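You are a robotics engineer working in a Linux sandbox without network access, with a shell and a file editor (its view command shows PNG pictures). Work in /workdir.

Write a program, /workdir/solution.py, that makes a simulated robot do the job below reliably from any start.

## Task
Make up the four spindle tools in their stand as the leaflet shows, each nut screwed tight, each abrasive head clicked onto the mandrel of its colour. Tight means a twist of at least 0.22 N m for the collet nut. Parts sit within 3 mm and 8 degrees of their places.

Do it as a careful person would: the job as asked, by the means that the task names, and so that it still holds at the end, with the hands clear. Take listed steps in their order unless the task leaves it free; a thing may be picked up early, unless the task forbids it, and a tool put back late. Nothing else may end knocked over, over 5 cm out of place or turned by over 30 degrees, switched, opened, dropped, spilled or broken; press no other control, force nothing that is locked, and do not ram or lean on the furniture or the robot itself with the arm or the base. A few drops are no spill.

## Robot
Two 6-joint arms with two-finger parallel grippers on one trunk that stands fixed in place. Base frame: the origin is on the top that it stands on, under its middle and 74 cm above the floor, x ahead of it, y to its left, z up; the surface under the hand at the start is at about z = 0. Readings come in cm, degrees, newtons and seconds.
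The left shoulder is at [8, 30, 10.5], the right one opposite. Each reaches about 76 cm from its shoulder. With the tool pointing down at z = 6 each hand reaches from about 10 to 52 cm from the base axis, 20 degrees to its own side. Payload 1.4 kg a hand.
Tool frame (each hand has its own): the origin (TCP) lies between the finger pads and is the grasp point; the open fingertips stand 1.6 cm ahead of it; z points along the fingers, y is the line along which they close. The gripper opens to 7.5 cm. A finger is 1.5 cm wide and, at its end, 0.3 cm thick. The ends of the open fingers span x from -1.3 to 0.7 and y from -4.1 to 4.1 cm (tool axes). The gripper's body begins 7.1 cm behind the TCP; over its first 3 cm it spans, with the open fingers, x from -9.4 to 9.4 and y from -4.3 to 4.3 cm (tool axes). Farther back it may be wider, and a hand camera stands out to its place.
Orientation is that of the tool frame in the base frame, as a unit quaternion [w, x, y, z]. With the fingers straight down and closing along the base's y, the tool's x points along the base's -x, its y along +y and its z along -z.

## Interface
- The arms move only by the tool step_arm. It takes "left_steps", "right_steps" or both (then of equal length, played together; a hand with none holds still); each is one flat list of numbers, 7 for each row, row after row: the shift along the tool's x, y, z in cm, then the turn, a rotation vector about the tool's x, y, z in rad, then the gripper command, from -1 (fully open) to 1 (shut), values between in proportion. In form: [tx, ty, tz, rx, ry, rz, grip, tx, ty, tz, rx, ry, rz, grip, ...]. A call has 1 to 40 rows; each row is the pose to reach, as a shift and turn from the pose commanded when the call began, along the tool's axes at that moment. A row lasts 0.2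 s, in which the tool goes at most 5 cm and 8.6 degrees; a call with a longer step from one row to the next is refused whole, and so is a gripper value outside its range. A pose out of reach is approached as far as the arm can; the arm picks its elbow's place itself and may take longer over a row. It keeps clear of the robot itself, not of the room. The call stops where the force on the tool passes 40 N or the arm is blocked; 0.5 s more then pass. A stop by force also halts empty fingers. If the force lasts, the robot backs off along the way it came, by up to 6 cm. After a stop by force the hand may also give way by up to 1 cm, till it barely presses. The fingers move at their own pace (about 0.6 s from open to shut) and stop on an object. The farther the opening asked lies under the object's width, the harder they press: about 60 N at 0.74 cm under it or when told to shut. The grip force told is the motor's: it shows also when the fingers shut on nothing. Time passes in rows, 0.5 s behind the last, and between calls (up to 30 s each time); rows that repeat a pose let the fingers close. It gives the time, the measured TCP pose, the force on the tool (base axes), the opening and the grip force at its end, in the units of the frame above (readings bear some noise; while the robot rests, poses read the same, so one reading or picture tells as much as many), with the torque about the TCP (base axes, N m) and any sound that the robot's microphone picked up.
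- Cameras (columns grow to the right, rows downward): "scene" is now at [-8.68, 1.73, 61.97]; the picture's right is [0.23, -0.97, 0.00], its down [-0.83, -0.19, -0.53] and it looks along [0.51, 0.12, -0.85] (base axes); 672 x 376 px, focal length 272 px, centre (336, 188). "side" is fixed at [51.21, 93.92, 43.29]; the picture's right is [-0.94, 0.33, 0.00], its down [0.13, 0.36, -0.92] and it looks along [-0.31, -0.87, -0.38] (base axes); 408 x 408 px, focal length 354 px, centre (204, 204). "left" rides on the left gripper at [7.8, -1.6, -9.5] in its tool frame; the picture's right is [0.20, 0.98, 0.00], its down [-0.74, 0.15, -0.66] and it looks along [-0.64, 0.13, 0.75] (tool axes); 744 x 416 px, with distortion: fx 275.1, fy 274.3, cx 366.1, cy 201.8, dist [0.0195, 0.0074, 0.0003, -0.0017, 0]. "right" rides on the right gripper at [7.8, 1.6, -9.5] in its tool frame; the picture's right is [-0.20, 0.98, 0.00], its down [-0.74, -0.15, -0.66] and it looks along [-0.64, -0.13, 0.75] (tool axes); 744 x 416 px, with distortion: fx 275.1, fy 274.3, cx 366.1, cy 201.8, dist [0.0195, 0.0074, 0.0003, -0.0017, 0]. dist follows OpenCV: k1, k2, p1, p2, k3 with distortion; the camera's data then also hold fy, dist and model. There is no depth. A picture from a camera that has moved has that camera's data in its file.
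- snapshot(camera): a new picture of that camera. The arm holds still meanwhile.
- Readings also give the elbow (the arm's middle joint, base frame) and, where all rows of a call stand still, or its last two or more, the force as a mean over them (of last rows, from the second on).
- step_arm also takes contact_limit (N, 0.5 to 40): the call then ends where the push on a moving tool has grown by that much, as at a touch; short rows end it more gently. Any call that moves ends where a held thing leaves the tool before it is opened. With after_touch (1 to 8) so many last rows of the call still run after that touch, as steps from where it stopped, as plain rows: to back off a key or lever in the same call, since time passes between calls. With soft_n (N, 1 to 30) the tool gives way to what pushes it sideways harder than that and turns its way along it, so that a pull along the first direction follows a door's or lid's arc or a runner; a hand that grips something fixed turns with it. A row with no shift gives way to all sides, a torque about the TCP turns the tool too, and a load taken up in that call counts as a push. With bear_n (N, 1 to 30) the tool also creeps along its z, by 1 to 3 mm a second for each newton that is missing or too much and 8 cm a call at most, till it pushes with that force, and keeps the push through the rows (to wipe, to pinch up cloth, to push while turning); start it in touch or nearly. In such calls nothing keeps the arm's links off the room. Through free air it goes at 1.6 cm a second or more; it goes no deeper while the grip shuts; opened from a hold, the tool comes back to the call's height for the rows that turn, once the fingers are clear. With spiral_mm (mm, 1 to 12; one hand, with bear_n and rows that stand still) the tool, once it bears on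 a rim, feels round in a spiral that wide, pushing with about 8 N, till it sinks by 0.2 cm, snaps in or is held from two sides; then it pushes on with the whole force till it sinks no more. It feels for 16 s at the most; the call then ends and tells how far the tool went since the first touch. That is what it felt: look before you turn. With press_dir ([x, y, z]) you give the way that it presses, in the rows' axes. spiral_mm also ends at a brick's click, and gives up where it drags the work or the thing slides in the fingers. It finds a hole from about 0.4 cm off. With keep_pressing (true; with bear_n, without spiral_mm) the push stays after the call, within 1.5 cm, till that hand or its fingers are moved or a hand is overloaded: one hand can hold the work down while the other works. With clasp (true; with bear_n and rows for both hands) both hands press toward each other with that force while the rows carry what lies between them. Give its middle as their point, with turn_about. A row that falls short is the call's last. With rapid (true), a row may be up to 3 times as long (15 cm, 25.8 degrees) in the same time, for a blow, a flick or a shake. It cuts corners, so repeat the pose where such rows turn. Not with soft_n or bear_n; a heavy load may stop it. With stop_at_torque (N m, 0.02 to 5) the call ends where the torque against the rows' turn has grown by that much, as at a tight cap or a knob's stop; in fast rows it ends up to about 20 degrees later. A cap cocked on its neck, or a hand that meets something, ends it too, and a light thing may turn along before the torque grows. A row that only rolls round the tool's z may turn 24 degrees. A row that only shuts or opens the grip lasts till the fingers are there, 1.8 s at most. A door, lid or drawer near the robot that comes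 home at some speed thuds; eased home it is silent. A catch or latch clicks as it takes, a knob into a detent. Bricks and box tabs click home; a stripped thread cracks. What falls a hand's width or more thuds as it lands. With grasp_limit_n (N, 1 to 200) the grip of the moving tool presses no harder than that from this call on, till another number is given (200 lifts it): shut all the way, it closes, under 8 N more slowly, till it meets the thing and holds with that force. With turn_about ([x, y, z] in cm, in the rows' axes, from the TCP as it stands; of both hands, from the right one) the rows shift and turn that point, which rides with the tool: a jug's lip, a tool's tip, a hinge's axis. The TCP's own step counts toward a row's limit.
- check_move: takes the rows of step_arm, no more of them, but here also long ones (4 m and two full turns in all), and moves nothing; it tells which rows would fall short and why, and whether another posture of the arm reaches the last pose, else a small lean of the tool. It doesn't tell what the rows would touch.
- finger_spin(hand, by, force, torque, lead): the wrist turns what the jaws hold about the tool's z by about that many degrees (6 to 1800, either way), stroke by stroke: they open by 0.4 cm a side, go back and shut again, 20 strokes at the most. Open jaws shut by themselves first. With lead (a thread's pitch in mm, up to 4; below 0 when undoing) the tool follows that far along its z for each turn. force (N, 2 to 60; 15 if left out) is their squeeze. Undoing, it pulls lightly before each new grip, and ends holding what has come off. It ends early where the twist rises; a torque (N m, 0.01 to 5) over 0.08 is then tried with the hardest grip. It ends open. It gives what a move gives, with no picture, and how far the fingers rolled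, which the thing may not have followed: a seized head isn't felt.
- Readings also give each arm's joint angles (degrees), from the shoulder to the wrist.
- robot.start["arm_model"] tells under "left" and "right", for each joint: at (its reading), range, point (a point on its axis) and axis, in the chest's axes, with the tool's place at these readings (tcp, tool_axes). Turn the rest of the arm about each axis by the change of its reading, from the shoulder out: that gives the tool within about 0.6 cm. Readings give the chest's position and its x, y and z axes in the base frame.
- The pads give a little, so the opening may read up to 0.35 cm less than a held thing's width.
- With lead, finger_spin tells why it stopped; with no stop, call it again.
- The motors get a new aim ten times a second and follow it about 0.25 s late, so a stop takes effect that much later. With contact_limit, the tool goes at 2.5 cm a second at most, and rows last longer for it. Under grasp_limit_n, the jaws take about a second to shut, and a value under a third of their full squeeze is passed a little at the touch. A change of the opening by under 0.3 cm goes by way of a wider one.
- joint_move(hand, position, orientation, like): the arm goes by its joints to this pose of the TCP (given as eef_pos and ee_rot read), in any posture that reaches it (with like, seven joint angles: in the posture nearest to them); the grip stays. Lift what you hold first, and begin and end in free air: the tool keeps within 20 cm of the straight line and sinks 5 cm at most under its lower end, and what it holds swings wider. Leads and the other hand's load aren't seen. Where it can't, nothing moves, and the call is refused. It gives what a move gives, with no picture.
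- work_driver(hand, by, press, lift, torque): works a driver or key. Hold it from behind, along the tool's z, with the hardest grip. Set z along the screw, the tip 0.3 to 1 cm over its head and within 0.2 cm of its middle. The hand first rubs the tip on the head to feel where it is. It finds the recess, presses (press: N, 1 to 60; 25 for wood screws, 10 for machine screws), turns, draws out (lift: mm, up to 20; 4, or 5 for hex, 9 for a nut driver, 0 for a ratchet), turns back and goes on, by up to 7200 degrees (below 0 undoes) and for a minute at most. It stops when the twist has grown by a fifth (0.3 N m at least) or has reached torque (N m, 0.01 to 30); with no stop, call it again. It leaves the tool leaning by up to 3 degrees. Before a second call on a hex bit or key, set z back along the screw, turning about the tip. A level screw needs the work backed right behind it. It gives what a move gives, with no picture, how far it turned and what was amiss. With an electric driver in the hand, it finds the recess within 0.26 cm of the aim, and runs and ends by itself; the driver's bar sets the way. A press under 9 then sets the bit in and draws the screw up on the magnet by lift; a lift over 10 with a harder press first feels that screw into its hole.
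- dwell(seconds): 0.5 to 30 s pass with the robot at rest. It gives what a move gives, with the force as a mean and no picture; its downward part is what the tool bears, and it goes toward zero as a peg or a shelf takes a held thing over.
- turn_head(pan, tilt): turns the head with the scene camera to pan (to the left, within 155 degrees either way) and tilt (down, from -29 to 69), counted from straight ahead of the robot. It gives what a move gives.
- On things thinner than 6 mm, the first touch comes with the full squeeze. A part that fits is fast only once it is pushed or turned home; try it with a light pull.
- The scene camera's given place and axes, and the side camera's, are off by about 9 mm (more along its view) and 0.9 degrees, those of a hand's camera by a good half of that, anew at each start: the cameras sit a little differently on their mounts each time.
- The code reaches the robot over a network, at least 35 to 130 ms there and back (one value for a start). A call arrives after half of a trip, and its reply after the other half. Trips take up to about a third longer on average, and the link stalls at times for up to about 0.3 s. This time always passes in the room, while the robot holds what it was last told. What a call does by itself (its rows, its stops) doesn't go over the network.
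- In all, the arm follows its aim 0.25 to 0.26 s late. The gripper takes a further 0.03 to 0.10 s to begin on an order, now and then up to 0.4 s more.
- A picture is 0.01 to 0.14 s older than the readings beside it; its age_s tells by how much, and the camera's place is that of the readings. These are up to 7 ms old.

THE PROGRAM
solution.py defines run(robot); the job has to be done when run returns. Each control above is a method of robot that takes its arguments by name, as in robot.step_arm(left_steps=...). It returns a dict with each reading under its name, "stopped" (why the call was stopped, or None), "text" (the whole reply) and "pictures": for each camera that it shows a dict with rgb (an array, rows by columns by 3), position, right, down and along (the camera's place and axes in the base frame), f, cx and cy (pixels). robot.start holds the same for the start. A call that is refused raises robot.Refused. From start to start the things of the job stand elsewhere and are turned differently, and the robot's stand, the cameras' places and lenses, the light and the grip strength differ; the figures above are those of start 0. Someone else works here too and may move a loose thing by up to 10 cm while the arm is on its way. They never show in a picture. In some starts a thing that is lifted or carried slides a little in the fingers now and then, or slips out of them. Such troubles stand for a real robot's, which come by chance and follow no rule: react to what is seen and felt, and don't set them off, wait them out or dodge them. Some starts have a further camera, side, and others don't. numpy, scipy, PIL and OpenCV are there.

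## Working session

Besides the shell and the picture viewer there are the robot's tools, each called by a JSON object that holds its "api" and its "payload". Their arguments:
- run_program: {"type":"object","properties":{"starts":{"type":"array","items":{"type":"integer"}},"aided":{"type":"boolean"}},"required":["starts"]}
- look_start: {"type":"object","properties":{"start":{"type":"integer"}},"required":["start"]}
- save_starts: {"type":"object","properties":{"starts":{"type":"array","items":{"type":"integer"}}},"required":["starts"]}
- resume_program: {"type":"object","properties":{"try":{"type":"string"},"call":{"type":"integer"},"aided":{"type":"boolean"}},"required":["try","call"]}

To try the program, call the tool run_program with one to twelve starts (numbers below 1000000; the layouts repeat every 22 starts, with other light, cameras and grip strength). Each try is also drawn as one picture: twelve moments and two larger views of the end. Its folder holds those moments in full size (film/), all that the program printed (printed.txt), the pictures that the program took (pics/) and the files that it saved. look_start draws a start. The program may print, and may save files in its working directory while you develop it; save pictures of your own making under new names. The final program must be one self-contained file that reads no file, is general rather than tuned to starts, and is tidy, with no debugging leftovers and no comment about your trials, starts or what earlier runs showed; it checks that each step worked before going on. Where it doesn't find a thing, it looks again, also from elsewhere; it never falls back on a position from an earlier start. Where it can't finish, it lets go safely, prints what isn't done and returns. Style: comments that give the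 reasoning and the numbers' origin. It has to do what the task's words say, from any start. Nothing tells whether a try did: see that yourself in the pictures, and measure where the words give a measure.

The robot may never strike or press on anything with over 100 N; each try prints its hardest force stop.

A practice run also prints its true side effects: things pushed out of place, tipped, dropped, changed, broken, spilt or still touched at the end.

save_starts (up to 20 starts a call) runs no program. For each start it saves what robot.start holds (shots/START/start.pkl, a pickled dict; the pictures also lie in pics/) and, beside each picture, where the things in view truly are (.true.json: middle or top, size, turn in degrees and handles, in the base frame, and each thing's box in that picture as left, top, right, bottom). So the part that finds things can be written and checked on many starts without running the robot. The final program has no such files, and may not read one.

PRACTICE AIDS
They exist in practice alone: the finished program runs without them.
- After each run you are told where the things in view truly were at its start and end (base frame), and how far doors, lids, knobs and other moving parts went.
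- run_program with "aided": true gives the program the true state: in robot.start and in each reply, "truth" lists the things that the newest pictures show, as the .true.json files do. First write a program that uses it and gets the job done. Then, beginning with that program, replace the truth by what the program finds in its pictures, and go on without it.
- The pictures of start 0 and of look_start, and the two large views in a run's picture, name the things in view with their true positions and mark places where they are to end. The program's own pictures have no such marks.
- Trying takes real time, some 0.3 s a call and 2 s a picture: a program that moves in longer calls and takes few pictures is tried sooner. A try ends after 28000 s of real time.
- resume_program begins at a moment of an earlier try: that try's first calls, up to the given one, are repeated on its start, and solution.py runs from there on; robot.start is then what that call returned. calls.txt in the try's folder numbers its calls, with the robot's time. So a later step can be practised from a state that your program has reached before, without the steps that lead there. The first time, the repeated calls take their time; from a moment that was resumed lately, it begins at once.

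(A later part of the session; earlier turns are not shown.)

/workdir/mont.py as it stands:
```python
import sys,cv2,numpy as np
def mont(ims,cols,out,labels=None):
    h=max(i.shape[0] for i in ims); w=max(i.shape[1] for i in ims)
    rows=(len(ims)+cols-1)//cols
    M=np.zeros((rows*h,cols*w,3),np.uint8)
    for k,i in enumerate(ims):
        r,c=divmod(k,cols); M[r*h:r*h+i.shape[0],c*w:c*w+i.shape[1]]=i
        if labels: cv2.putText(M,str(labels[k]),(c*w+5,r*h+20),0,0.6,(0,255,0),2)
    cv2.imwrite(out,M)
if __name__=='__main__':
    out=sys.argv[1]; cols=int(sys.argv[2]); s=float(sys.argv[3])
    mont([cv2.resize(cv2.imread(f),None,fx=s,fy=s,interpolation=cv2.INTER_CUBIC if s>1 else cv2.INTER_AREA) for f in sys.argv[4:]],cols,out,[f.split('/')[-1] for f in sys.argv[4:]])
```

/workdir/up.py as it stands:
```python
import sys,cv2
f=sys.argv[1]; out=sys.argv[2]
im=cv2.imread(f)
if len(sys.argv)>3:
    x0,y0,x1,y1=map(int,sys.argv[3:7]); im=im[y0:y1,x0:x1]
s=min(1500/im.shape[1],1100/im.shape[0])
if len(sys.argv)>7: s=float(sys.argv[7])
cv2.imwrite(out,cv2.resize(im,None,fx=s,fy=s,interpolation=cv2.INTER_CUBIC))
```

View /workdir/tmp/m0.png

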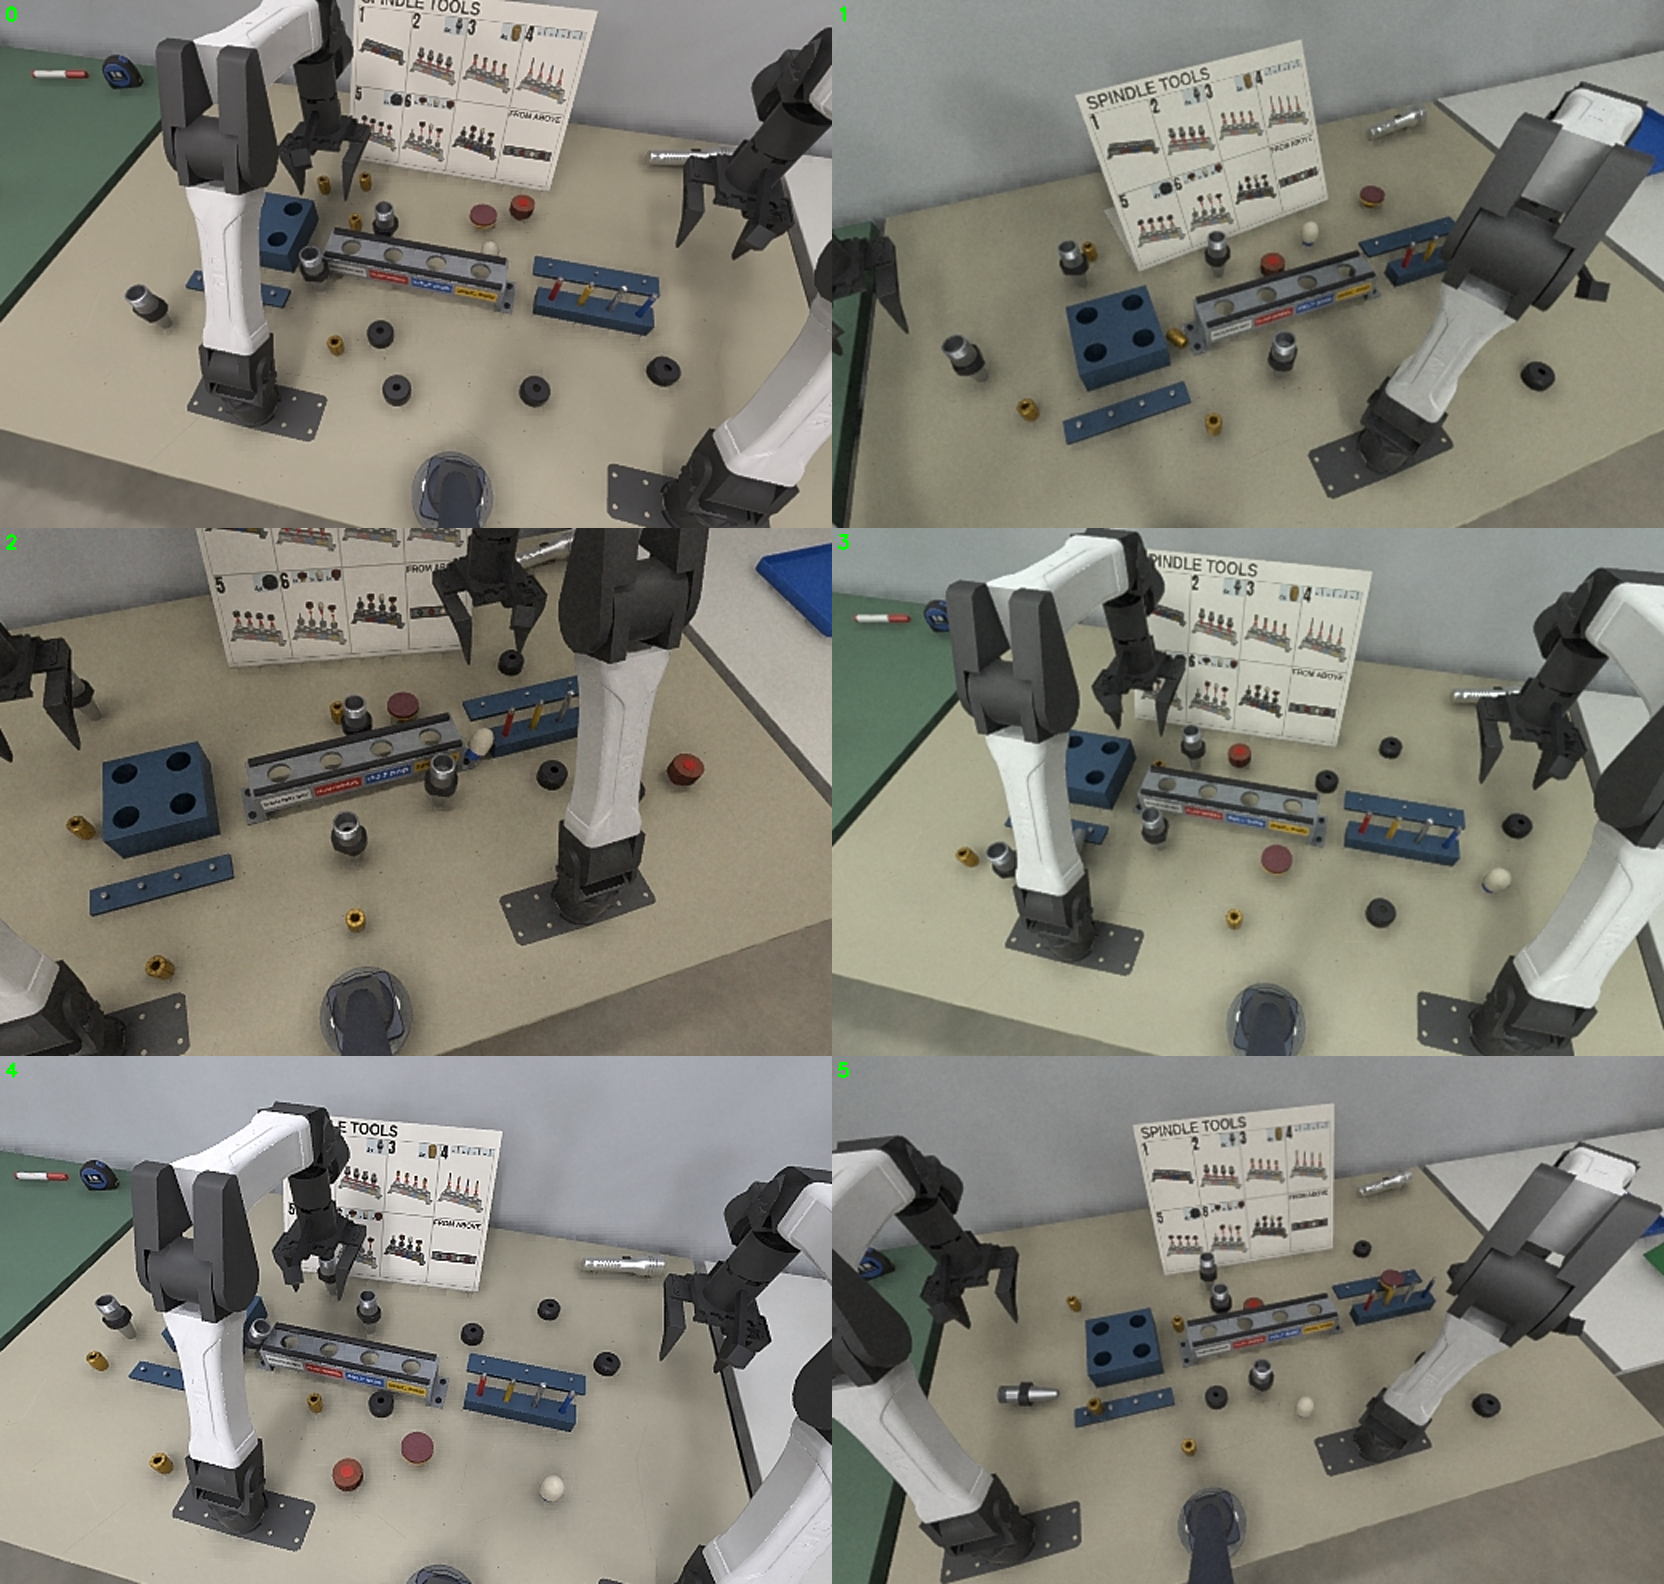

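View /workdir/tmp/m1.png

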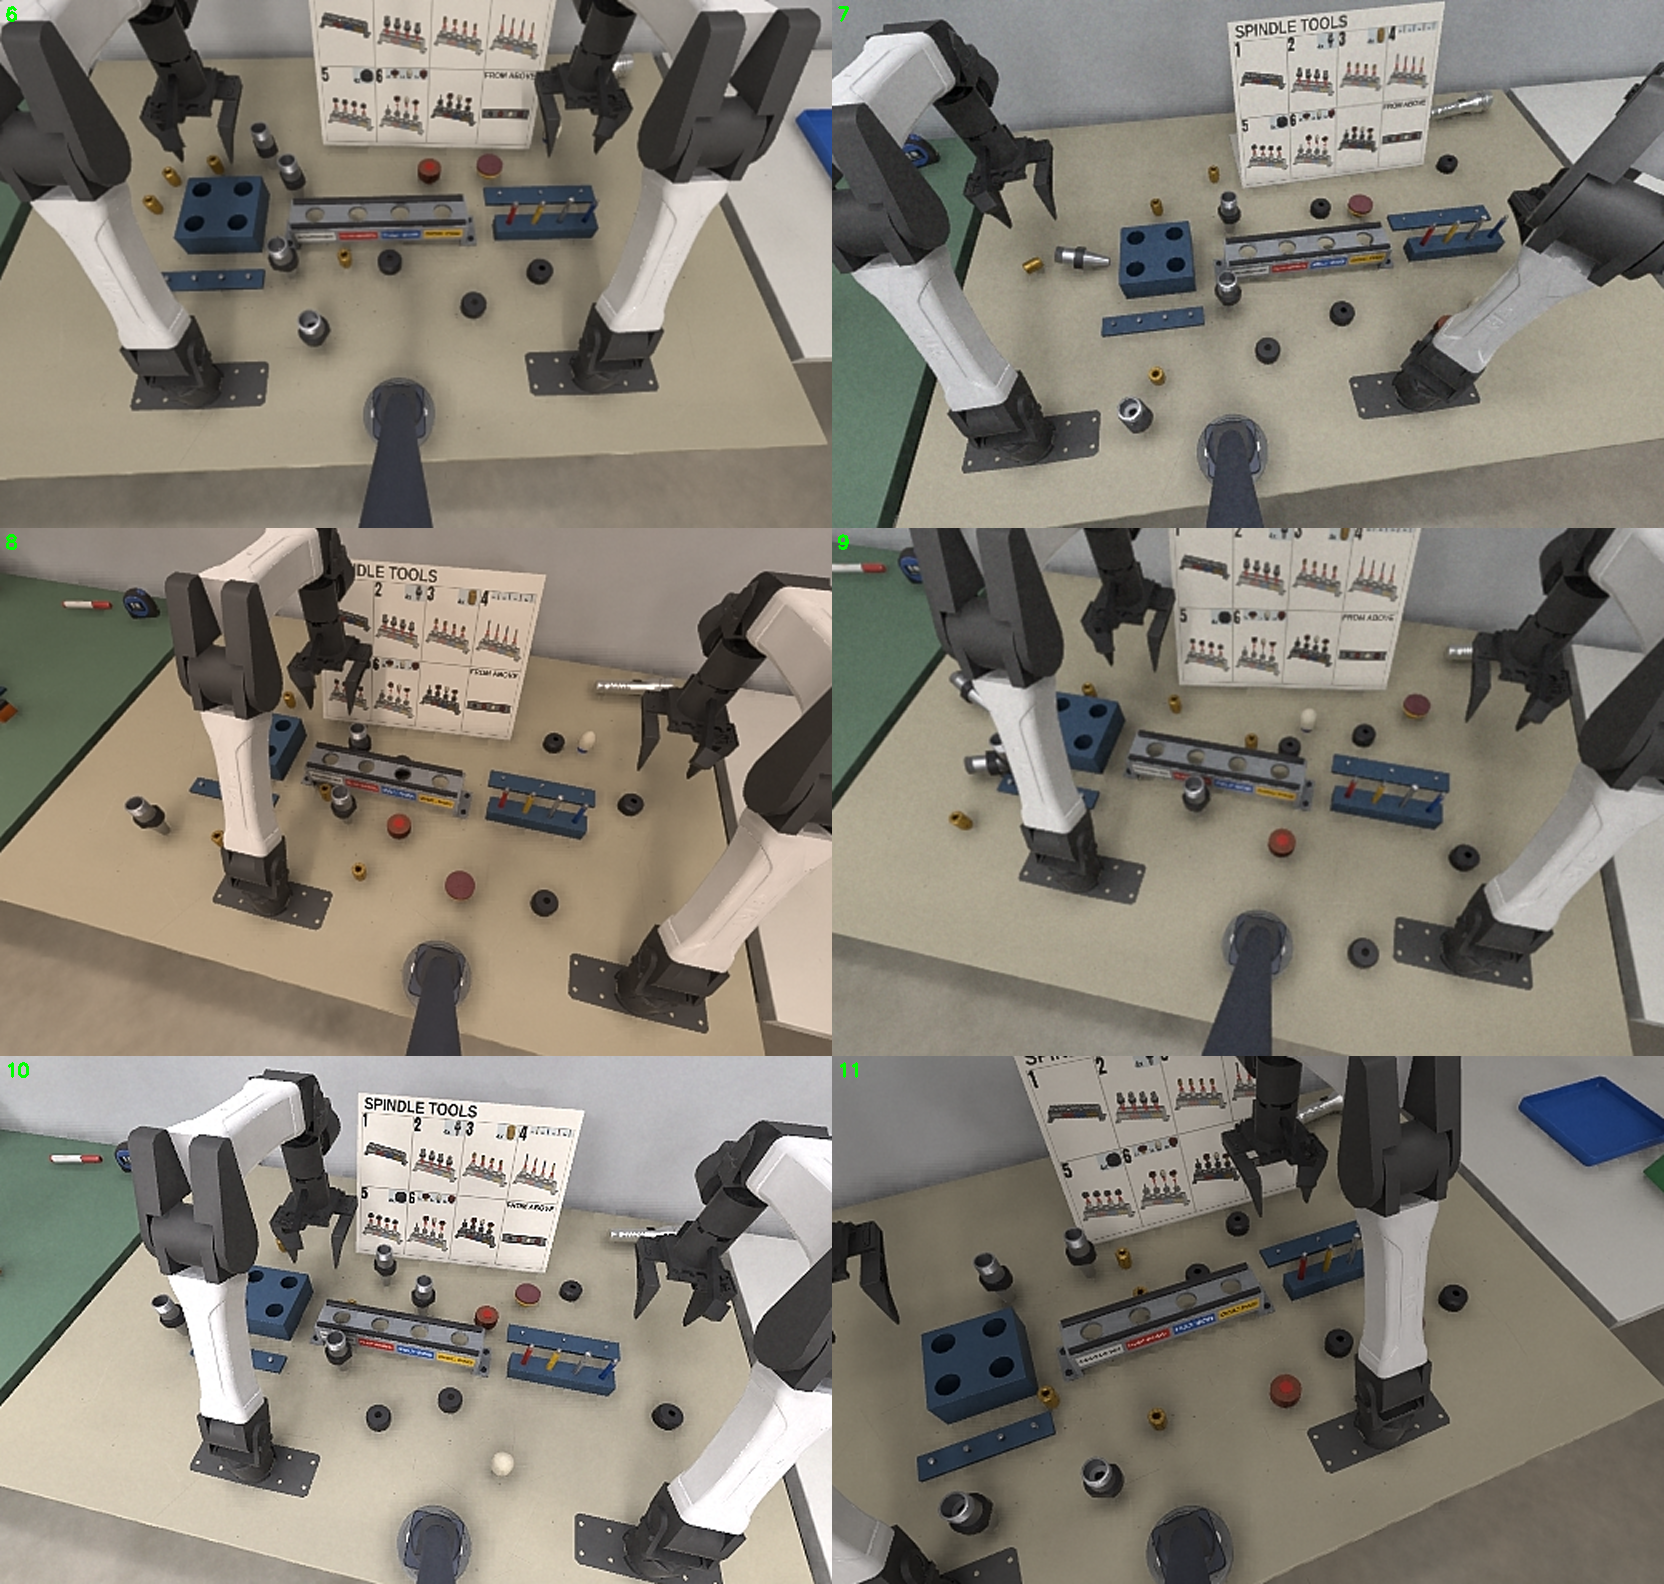

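View /workdir/tmp/m2.png

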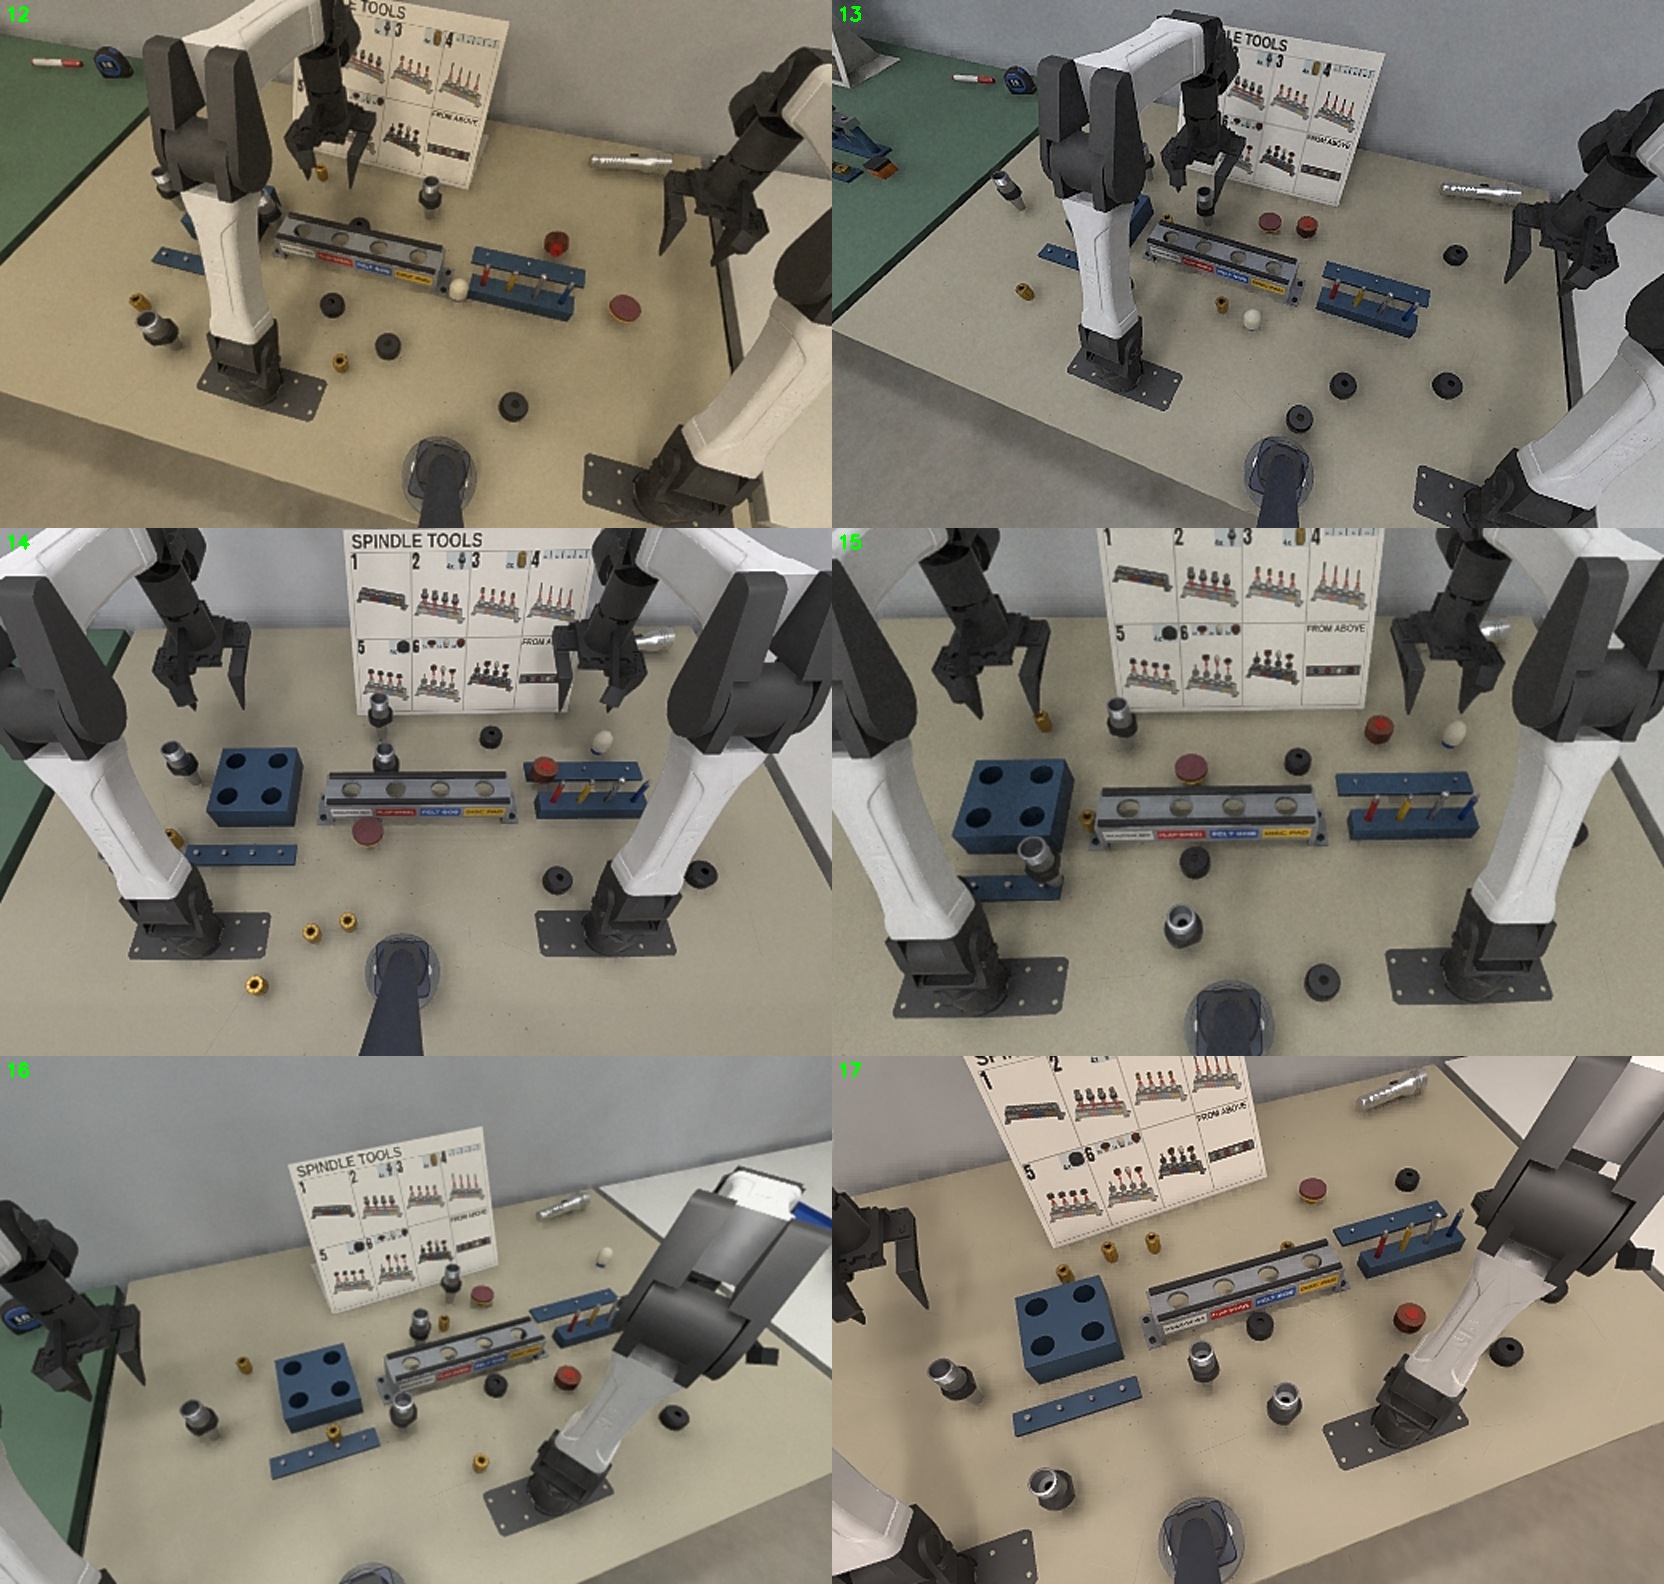

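View /workdir/tmp/m3.png

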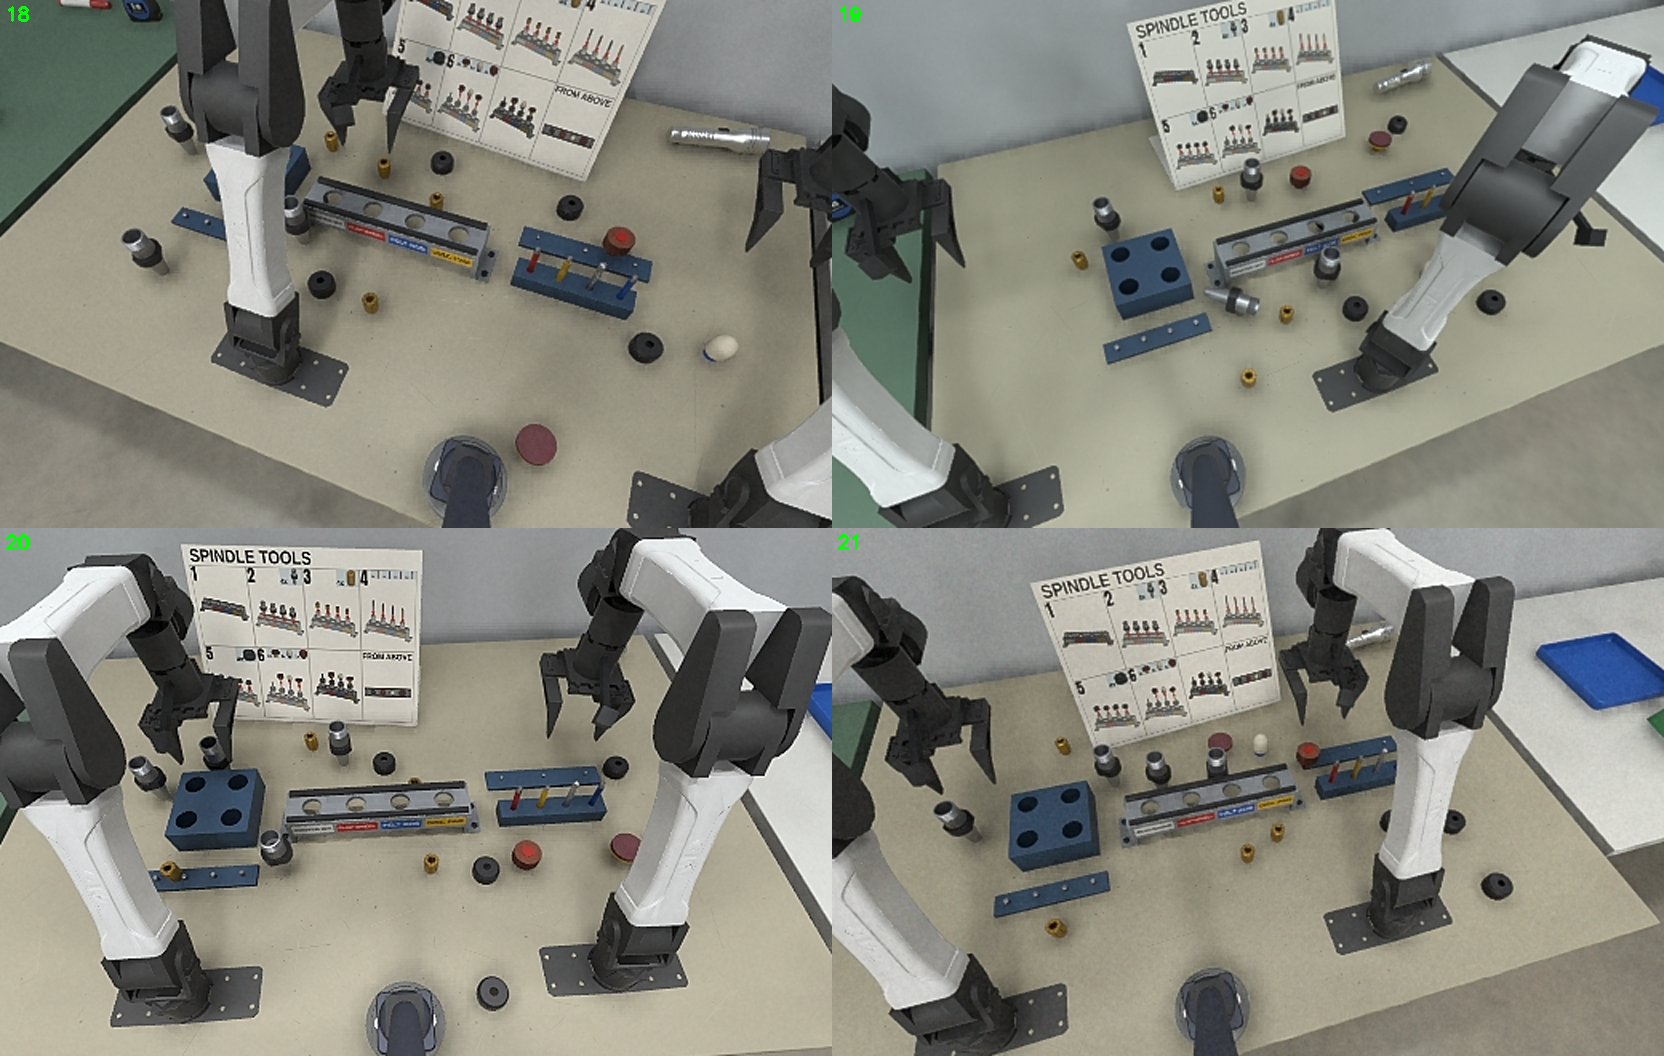

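```bash
cd /workdir
cat > solution.py <<'E'
import time, numpy as np, pickle
def run(robot):
    print([a for a in dir(robot) if not a.startswith('_')])
    print(robot.start.keys())
    print(robot.start.get('truth'))
    t=time.time()
    def T(n,r):
        nonlocal t
        print('##',n,round(time.time()-t,2),list(r.keys()) if n in('a','snap','chk') else '',list(r.get('pictures',{}).keys()))
        print(r['text']); t=time.time()
    up=[0,0,-4,0,0,0,-1, 0,0,-8,0,0,0,-1,0,0,-12,0,0,0,-1]
    r=robot.step_arm(left_steps=up,right_steps=up);T('a',r)
    r=robot.snapshot(camera='left');T('snap',r)
    print(len(r.get('truth',[])),r.get('truth'))
    r=robot.snapshot(camera='scene');T('s',r)
    r=robot.check_move(left_steps=[-20,0,0,0,0,0,-1]);T('chk',r)
    r=robot.dwell(seconds=10);T('dw',r)
    r=robot.turn_head(pan=0,tilt=55);T('head',r)
    r=robot.step_arm(left_steps=[0,0,0,0,0,0,1]*4);T('b',r)
    r=robot.snapshot(camera='left');T('s',r)
E
```

```text
(no output)
```

{"api": "run_program", "payload": {"starts": [6], "aided": true}}

```text
start 6: the program ran to its end; ended at 15 s after 8 calls; force stops 0; side effects: none; picture: runs/003_start6/film.png
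truly, at the start (base frame, cm): collet chuck middle [24.8, 17.9, 4.8], turned 79.0 degrees; spring collet middle [39.3, 43.8, 1.7], turned -127.0 degrees; router bit middle [32.5, -29.3, 4.9], turned -90.0 degrees; collet chuck middle [49.5, 23.5, 4.8], turned -158.0 degrees; spring collet middle [48.7, 34.1, 1.7], turned -151.0 degrees; red mandrel middle [32.5, -20.3, 4.6], turned -90.0 degrees; collet chuck middle [41.7, 17.8, 4.8], turned 25.0 degrees; spring collet middle [26.7, 8.6, 1.7], turned 175.0 degrees; blue mandrel middle [32.5, -33.8, 4.6], turned -90.0 degrees; collet chuck middle [12.2, 12.2, 4.8], turned 150.0 degrees; spring collet middle [45.9, 41.8, 1.7], turned -64.0 degrees; yellow mandrel middle [32.5, -24.8, 4.6], turned -90.0 degrees; collet nut middle [17.6, -12.7, 1.2], turned -30.0 degrees; collet nut middle [26.3, 0.9, 1.2], turned -58.0 degrees; flap wheel middle [45.3, -6.9, 1.9], turned -8.0 degrees; collet nut middle [23.5, -24.8, 1.2], turned 34.0 degrees
truly, at the end (base frame, cm): collet chuck middle [24.8, 17.9, 4.8], turned 79.0 degrees; spring collet middle [39.3, 43.8, 1.7], turned -127.0 degrees; router bit middle [32.5, -29.3, 4.9], turned -90.0 degrees; collet chuck middle [49.5, 23.5, 4.8], turned -158.0 degrees; spring collet middle [48.7, 34.1, 1.7], turned -151.0 degrees; red mandrel middle [32.5, -20.3, 4.6], turned -90.0 degrees; collet chuck middle [41.7, 17.8, 4.8], turned 25.0 degrees; spring collet middle [26.7, 8.6, 1.7], turned 175.0 degrees; blue mandrel middle [32.5, -33.8, 4.6], turned -90.0 degrees; collet chuck middle [12.2, 12.2, 4.8], turned 150.0 degrees; spring collet middle [45.9, 41.8, 1.7], turned -64.0 degrees; yellow mandrel middle [32.5, -24.8, 4.6], turned -90.0 degrees; collet nut middle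 [17.6, -12.7, 1.2], turned -30.0 degrees; collet nut middle [26.3, 0.9, 1.2], turned -58.0 degrees; flap wheel middle [45.3, -6.9, 1.9], turned -8.0 degrees; collet nut middle [23.5, -24.8, 1.2], turned 34.0 degrees
 [0.0, -30.0, 0.0] degrees about the base axes)
## dw 4.61  []
t: 12.0
left_eef_pos: [39.89, 29.73, 15.47]
left_ee_rot: [0.005, -0.002, 1.0, -0.002]
left_contact_force: [-3.4, 0.3, -1.3]
left_mean force: [-4.28, -0.04, -1.99]
left_torque: [-0.02, -0.06, 0.0]
left_gripper_width: 7.5
left_gripper_force: 0.1
left_joint angles: [0.3, 25.6, 0.0, 66.2, 87.7, 89.8, 0.5]
left_elbow: [19.42, 29.9, 34.29]
right_eef_pos: [39.81, -29.8, 15.56]
right_ee_rot: [0.006, 0.003, 1.0, 0.003]
right_contact_force: [-1.0, 0.6, -0.2]
right_mean force: [-2.08, 0.07, -0.46]
right_torque: [-0.02, 0.0, -0.01]
right_gripper_width: 7.5
right_gripper_force: 0.1
right_joint angles: [0.2, 25.3, 0.0, 66.5, 87.6, 89.7, 0.5]
right_elbow: [19.3, -30.0, 34.41]
chest position: [0.03, 0.0, 10.48]
chest axes: [[1.0, 0.0, 0.0], [0.0, 1.0, 0.0], [0.0, 0.0, 1.0]]
head pan, tilt: [-2.1, 64.7]
## head 1.13  []
t: 13.2
left_eef_pos: [39.89, 29.73, 15.47]
left_ee_rot: [0.005, -0.002, 1.0, -0.002]
left_contact_force: [-3.1, -0.4, -1.2]
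left_torque: [-0.01, -0.06, -0.03]
left_gripper_width: 7.5
left_gripper_force: 0.1
left_joint angles: [0.3, 25.6, 0.0, 66.2, 87.7, 89.8, 0.5]
left_elbow: [19.42, 29.9, 34.29]
right_eef_pos: [39.81, -29.8, 15.56]
right_ee_rot: [0.005, 0.004, 1.0, 0.003]
right_contact_force: [-1.7, -0.1, -0.7]
right_torque: [-0.07, -0.05, 0.0]
right_gripper_width: 7.5
right_gripper_force: 0.2
right_joint angles: [0.2, 25.3, 0.0, 66.5, 87.6, 89.7, 0.5]
right_elbow: [19.3, -30.0, 34.41]
chest position: [0.03, 0.0, 10.48]
chest axes: [[1.0, 0.0, 0.0], [0.0, 1.0, 0.0], [0.0, 0.0, 1.0]]
head pan, tilt: [0.1, 55.1]
## b 0.87  []
t: 15.1
left_eef_pos: [39.84, 29.76, 15.47]
left_ee_rot: [0.004, -0.003, 1.0, -0.002]
left_contact_force: [0.4, -0.8, -0.7]
left_mean force: [0.9, -0.3, 0.17]
left_torque: [0.02, -0.03, -0.03]
left_gripper_width: 0.0
left_gripper_force: 42.7
left_joint angles: [0.2, 25.5, 0.0, 66.4, 87.7, 89.8, 0.5]
left_elbow: [19.42, 29.9, 34.29]
right_eef_pos: [39.81, -29.8, 15.56]
right_ee_rot: [0.005, 0.004, 1.0, 0.003]
right_contact_force: [-1.2, 0.6, -1.1]
right_mean force: [-1.65, 0.11, -0.32]
right_torque: [0.02, -0.04, -0.02]
right_gripper_width: 7.5
right_gripper_force: 0.0
right_joint angles: [0.2, 25.3, 0.0, 66.5, 87.6, 89.7, 0.5]
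right_elbow: [19.3, -30.0, 34.41]
left joints allow a turn about the tool's z of: [120.0, -120.0]
chest position: [0.03, 0.0, 10.48]
chest axes: [[1.0, 0.0, 0.0], [0.0, 1.0, 0.0], [0.0, 0.0, 1.0]]
head pan, tilt: [0.1, 55.1]
## s 1.2  ['left']
taken
```

```bash
cd /workdir; ls -R runs | head -50; cat runs/003_start6/calls.txt; grep -v -E '^(left_|right_|chest|head)' runs/003_start6/printed.txt | cut -c1-900
```

```text
runs:
003_start6

runs/003_start6:
calls.txt
film
film.png
pics
printed.txt
solution.py

runs/003_start6/film:
00_0s.png
01_0s.png
02_1s.png
03_1s.png
04_1s.png
05_1s.png
06_12s.png
07_12s.png
08_12s.png
09_12s.png
10_15s.png
11_15s.png

runs/003_start6/pics:
000_left.json
000_left.png
000_right.json
000_right.png
000_scene.json
000_scene.png
000_side.json
000_side.png
002_left.json
002_left.png
003_scene.json
003_scene.png
009_left.json
009_left.png
1 0.9 s step_arm
2 1.1 s snapshot
3 1.2 s snapshot
4 1.3 s check_move
5 12.0 s dwell
6 13.2 s turn_head
7 15.1 s step_arm
8 15.2 s snapshot
['Refused', 'start']
dict_keys(['stopped', 'text', 't', 'left_eef_pos', 'left_ee_rot', 'left_contact_force', 'left_torque', 'left_gripper_width', 'left_gripper_force', 'left_joint angles', 'left_elbow', 'right_eef_pos', 'right_ee_rot', 'right_contact_force', 'right_torque', 'right_gripper_width', 'right_gripper_force', 'right_joint angles', 'right_elbow', 'chest position', 'chest axes', 'head pan, tilt', 'truth', 'pictures', 'arm_model'])
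[{'name': 'collet chuck', 'centre': [24.8, 17.9, 4.8], 'size': [4.6, 3.8, 9.6], 'yaw': 79.0, 'tilt': 0, 'foot_top_z': [0.0, 9.6]}, {'name': 'spring collet', 'centre': [39.3, 43.8, 1.7], 'size': [2.4, 2.3, 3.3], 'yaw': -127.0, 'tilt': 0, 'foot_top_z': [0.0, 3.3]}, {'name': 'router bit', 'centre': [32.5, -29.3, 4.9], 'size': [1.0, 1.0, 9.0], 'yaw': -90.0, 'tilt': 0, 'foot_top_z': [0.4, 9.4]}, {'name': 'collet chuck', 'centre': [49.5, 23.5, 4.8], 'size': [4.6, 3.8, 9.6], 'yaw': -158.0, 'tilt': 0, 'foot_top_z': [0.0, 9.6]}, {'name': 'spring collet', 'centre': [48.7, 34.1, 1.7], 'size': [2.4, 2.3, 3.3], 'yaw': -151.0, 'tilt': 0, 'foot_top_z': [0.0, 3.3]}, {'name': 'red mandrel', 'centre': [32.5, -20.3, 4.6], 'size': [1.0, 1.0, 8.3], 'yaw': -90.0, 'tilt': 0, 'foot_top_z': [0.4, 8.7]}, {'name': 'collet chuck', 'centre': [41.7, 17.8, 4.8], 'size': [4.6, 3.8, 9.6], 'yaw': 25.0, 'tilt': 0, 'foot_t
## a 0.76 ['stopped', 'text', 't', 'left_eef_pos', 'left_ee_rot', 'left_contact_force', 'left_torque', 'left_gripper_width', 'left_gripper_force', 'left_joint angles', 'left_elbow', 'left hand out of reach, approached as far as the arm can', 'right_eef_pos', 'right_ee_rot', 'right_contact_force', 'right_torque', 'right_gripper_width', 'right_gripper_force', 'right_joint angles', 'right_elbow', 'right hand out of reach, approached as far as the arm can', "left joints allow a turn about the tool's z of", "right joints allow a turn about the tool's z of", 'chest position', 'chest axes', 'head pan, tilt', 'truth', 'pictures'] []
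t: 0.9
left hand out of reach, approached as far as the arm can: row 1 (row 1: joint 4 at its end (1 is at the shoulder); short by 1.7 cm and 0.0 degrees)
right hand out of reach, approached as far as the arm can: row 1 (row 1: joint 4 at its end (1 is at the shoulder); short by 1.6 cm and 0.0 degrees)
left joints allow a turn about the tool's z of: [120.0, -120.0]
right joints allow a turn about the tool's z of: [120.0, -120.0]
## snap 1.14 ['stopped', 'text', 'taken', 'truth', 'pictures'] ['left']
taken
16 [{'name': 'collet chuck', 'centre': [24.8, 17.9, 4.8], 'size': [4.6, 3.8, 9.6], 'yaw': 79.0, 'tilt': 0, 'foot_top_z': [0.0, 9.6]}, {'name': 'spring collet', 'centre': [39.3, 43.8, 1.7], 'size': [2.4, 2.3, 3.3], 'yaw': -127.0, 'tilt': 0, 'foot_top_z': [0.0, 3.3]}, {'name': 'router bit', 'centre': [32.5, -29.3, 4.9], 'size': [1.0, 1.0, 9.0], 'yaw': -90.0, 'tilt': 0, 'foot_top_z': [0.4, 9.4]}, {'name': 'collet chuck', 'centre': [49.5, 23.5, 4.8], 'size': [4.6, 3.8, 9.6], 'yaw': -158.0, 'tilt': 0, 'foot_top_z': [0.0, 9.6]}, {'name': 'spring collet', 'centre': [48.7, 34.1, 1.7], 'size': [2.4, 2.3, 3.3], 'yaw': -151.0, 'tilt': 0, 'foot_top_z': [0.0, 3.3]}, {'name': 'red mandrel', 'centre': [32.5, -20.3, 4.6], 'size': [1.0, 1.0, 8.3], 'yaw': -90.0, 'tilt': 0, 'foot_top_z': [0.4, 8.7]}, {'name': 'collet chuck', 'centre': [41.7, 17.8, 4.8], 'size': [4.6, 3.8, 9.6], 'yaw': 25.0, 'tilt': 0, 'foo
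## s 0.75  ['scene']
taken
## chk 0.28 ['stopped', 'text', 'left hand would fall short', 'truth', 'pictures'] []
left hand would fall short: row 1 (row 1: joint 4 at its end (1 is at the shoulder); short by 19.6 cm and 0.0 degrees; no clear posture reaches the last pose from here; it does with the tool turned by [0.0, -30.0, 0.0] degrees about the base axes)
## dw 4.61  []
t: 12.0
## head 1.13  []
t: 13.2
## b 0.87  []
t: 15.1
left joints allow a turn about the tool's z of: [120.0, -120.0]
## s 1.2  ['left']
taken
```

```bash
cd /workdir; python3 - <<'E'
import pickle,numpy as np
from scipy.spatial.transform import Rotation as Ro
np.set_printoptions(precision=3,suppress=True,linewidth=160)
# zero-config geometry averaged over starts
for side in('left','right'):
    G=[]
    for s in range(22):
        st=pickle.load(open(f'shots/{s}/start.pkl','rb')); m=st['arm_model'][side]
        P=np.array(m['point']);A=np.array(m['axis']);tcp=np.array(m['tcp']);R=np.array(m['tool_axes']).T
        ref=[0,0,0,90,90,90,0]
        for j in (0,1,3,4,5,6):
            r=Ro.from_rotvec(A[j]/np.linalg.norm(A[j])*np.radians(ref[j]-m['at'][j])).as_matrix(); p=P[j].copy()
            P[j+1:]=(P[j+1:]-p)@r.T+p; A[j+1:]=A[j+1:]@r.T; tcp=r@(tcp-p)+p; R=r@R
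        G.append(np.vstack([P,tcp,A,R.T]))
    G=np.array(G); print(side); print(np.hstack([G.mean(0),G.std(0)]))
for s in range(22):
    st=pickle.load(open(f'shots/{s}/start.pkl','rb'))
    p=st['pictures']
    from scipy.spatial.transform import Rotation as Ro
    out=[]
    for h in('left','right'):
        q=st[h+'_ee_rot'];R=Ro.from_quat(q,scalar_first=True).as_matrix()
        out.append(R.T@(p[h]['position']-st[h+'_eef_pos']))
    print(s,list(p)[3:],st['left_eef_pos'],st['right_eef_pos'][2],p['scene']['position'],p['scene']['f'],p['left']['f'],p['right']['f'],out[0],p['left']['rgb'].shape[:2],st['chest position'][2])
E
```

```text
left
[[ 6.    30.    -4.09   0.     0.     0.   ]
 [ 8.    29.999  0.     0.     0.001  0.   ]
 [ 8.    29.999  0.     0.     0.001  0.   ]
 [ 7.999 29.998 26.403  0.003  0.003  0.003]
 [32.497 29.998 32.403  0.003  0.003  0.003]
 [36.449 30.001 25.005  0.003  0.003  0.003]
 [32.498 30.002 21.473  0.003  0.003  0.003]
 [28.098 30.     8.373  0.003  0.003  0.003]
 [ 0.     0.    -1.     0.     0.     0.   ]
 [ 0.     1.     0.     0.     0.     0.   ]
 [ 0.     0.     0.     0.     0.     0.   ]
 [ 0.     1.     0.     0.     0.     0.   ]
 [ 0.     1.     0.     0.     0.     0.   ]
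 [ 1.    -0.     0.     0.     0.     0.   ]
 [-0.     0.     1.     0.     0.     0.   ]
 [-1.    -0.    -0.     0.     0.     0.   ]
 [-0.     1.     0.     0.     0.     0.   ]
 [ 0.    -0.    -1.     0.     0.     0.   ]]
right
[[  6.    -30.     -4.09    0.      0.      0.   ]
 [  7.999 -29.998   0.      0.002   0.001   0.   ]
 [  7.999 -29.998   0.      0.002   0.001   0.   ]
 [  7.999 -29.998  26.403   0.003   0.002   0.003]
 [ 32.5   -29.997  32.404   0.003   0.003   0.003]
 [ 36.45  -29.998  25.004   0.003   0.003   0.003]
 [ 32.5   -30.     21.474   0.004   0.003   0.003]
 [ 28.099 -29.999   8.373   0.003   0.004   0.003]
 [  0.      0.      1.      0.      0.      0.   ]
 [ -0.      1.      0.      0.      0.      0.   ]
 [  0.      0.      0.      0.      0.      0.   ]
 [ -0.      1.     -0.      0.      0.      0.   ]
 [ -0.      1.     -0.      0.      0.      0.   ]
 [ -1.     -0.      0.      0.      0.      0.   ]
 [ -0.     -0.     -1.      0.      0.      0.   ]
 [ -1.      0.      0.      0.      0.      0.   ]
 [  0.      1.     -0.      0.      0.      0.   ]
 [ -0.     -0.     -1.      0.      0.      0.   ]]
0 ['side'] [39.93, 29.77, 11.13] 13.1 [-8.68  1.73 61.97] 271.9 275.1 275.1 [ 7.654 -1.682 -9.515] (416, 744) 10.51
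1 ['side'] [39.86, 29.7, 13.21] 13.16 [-8.28 -2.88 62.77] 293.1 275.1 275.1 [ 7.898 -1.585 -9.512] (416, 744) 10.51
2 ['side'] [39.87, 29.76, 13.25] 13.07 [-9.22 -2.23 61.59] 302.5 275.1 275.1 [ 7.672 -1.631 -9.501] (416, 744) 10.49
3 ['side'] [39.96, 29.73, 11.89] 13.09 [-8.48  1.62 62.14] 262.7 275.1 275.1 [ 7.881 -1.665 -9.483] (416, 744) 10.49
4 ['side'] [39.84, 29.75, 13.18] 13.08 [-8.    1.91 62.74] 267.4 275.1 275.1 [ 7.721 -1.672 -9.529] (416, 744) 10.49
5 ['side'] [39.92, 29.76, 13.11] 13.12 [-8.66 -1.99 62.05] 226.3 275.1 275.1 [ 7.886 -1.574 -9.431] (416, 744) 10.5
6 ['side'] [39.88, 29.74, 13.19] 13.11 [-9.35 -0.25 61.18] 254.9 275.1 275.1 [ 7.842 -1.691 -9.495] (416, 744) 10.48
7 ['side'] [39.91, 29.72, 12.86] 13.08 [-8.63 -0.85 61.85] 241.5 275.1 275.1 [ 7.69  -1.676 -9.456] (416, 744) 10.51
8 ['side'] [39.91, 29.74, 13.12] 13.1 [-8.98  1.81 61.7 ] 235.9 275.1 275.1 [ 7.744 -1.73  -9.548] (416, 744) 10.51
9 ['side'] [39.86, 29.72, 13.26] 13.09 [-9.38  1.42 61.27] 249.9 275.1 275.1 [ 7.829 -1.675 -9.471] (416, 744) 10.5
10 ['side'] [39.93, 29.73, 12.7] 13.08 [-8.46  1.37 62.12] 242.5 275.1 275.1 [ 7.74  -1.687 -9.5  ] (416, 744) 10.49
11 ['side'] [39.89, 29.72, 13.15] 13.1 [-9.38 -2.62 61.58] 297.7 275.1 275.1 [ 7.788 -1.507 -9.525] (416, 744) 10.5
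12 ['side'] [39.85, 29.68, 13.54] 13.07 [-8.72  2.02 62.  ] 253.5 275.1 275.1 [ 7.762 -1.69  -9.521] (416, 744) 10.51
13 ['side'] [39.77, 29.77, 13.24] 13.1 [-8.95  2.72 62.  ] 227.0 275.1 275.1 [ 7.73  -1.682 -9.473] (416, 744) 10.5
14 ['side'] [39.72, 29.8, 13.84] 12.97 [-8.88  0.14 61.58] 257.2 275.1 275.1 [ 7.594 -1.548 -9.327] (416, 744) 10.5
15 ['side'] [39.89, 29.71, 12.96] 13.07 [-8.5  -0.2  61.94] 307.3 275.1 275.1 [ 7.678 -1.606 -9.481] (416, 744) 10.51
16 ['side'] [39.9, 29.76, 11.62] 13.14 [-8.07 -2.78 62.96] 242.4 275.1 275.1 [ 7.8   -1.736 -9.487] (416, 744) 10.52
17 ['side'] [39.81, 29.75, 12.53] 13.1 [-9.33 -2.4  61.54] 289.2 275.1 275.1 [ 7.86 -1.59 -9.5 ] (416, 744) 10.5
18 ['side'] [39.91, 29.69, 13.18] 13.09 [-9.4   2.62 61.56] 279.3 275.1 275.1 [ 7.722 -1.54  -9.514] (416, 744) 10.5
19 ['side'] [39.87, 29.78, 13.49] 13.11 [-8.9  -2.5  61.98] 255.9 275.1 275.1 [ 7.722 -1.682 -9.504] (416, 744) 10.5
20 ['side'] [39.92, 29.73, 11.96] 13.08 [-8.46 -0.5  62.  ] 267.9 275.1 275.1 [ 7.769 -1.516 -9.508] (416, 744) 10.51
21 ['side'] [39.89, 29.71, 13.2] 13.12 [-8.75 -1.86 61.92] 248.6 275.1 275.1 [ 7.859 -1.706 -9.521] (416, 744) 10.51
```

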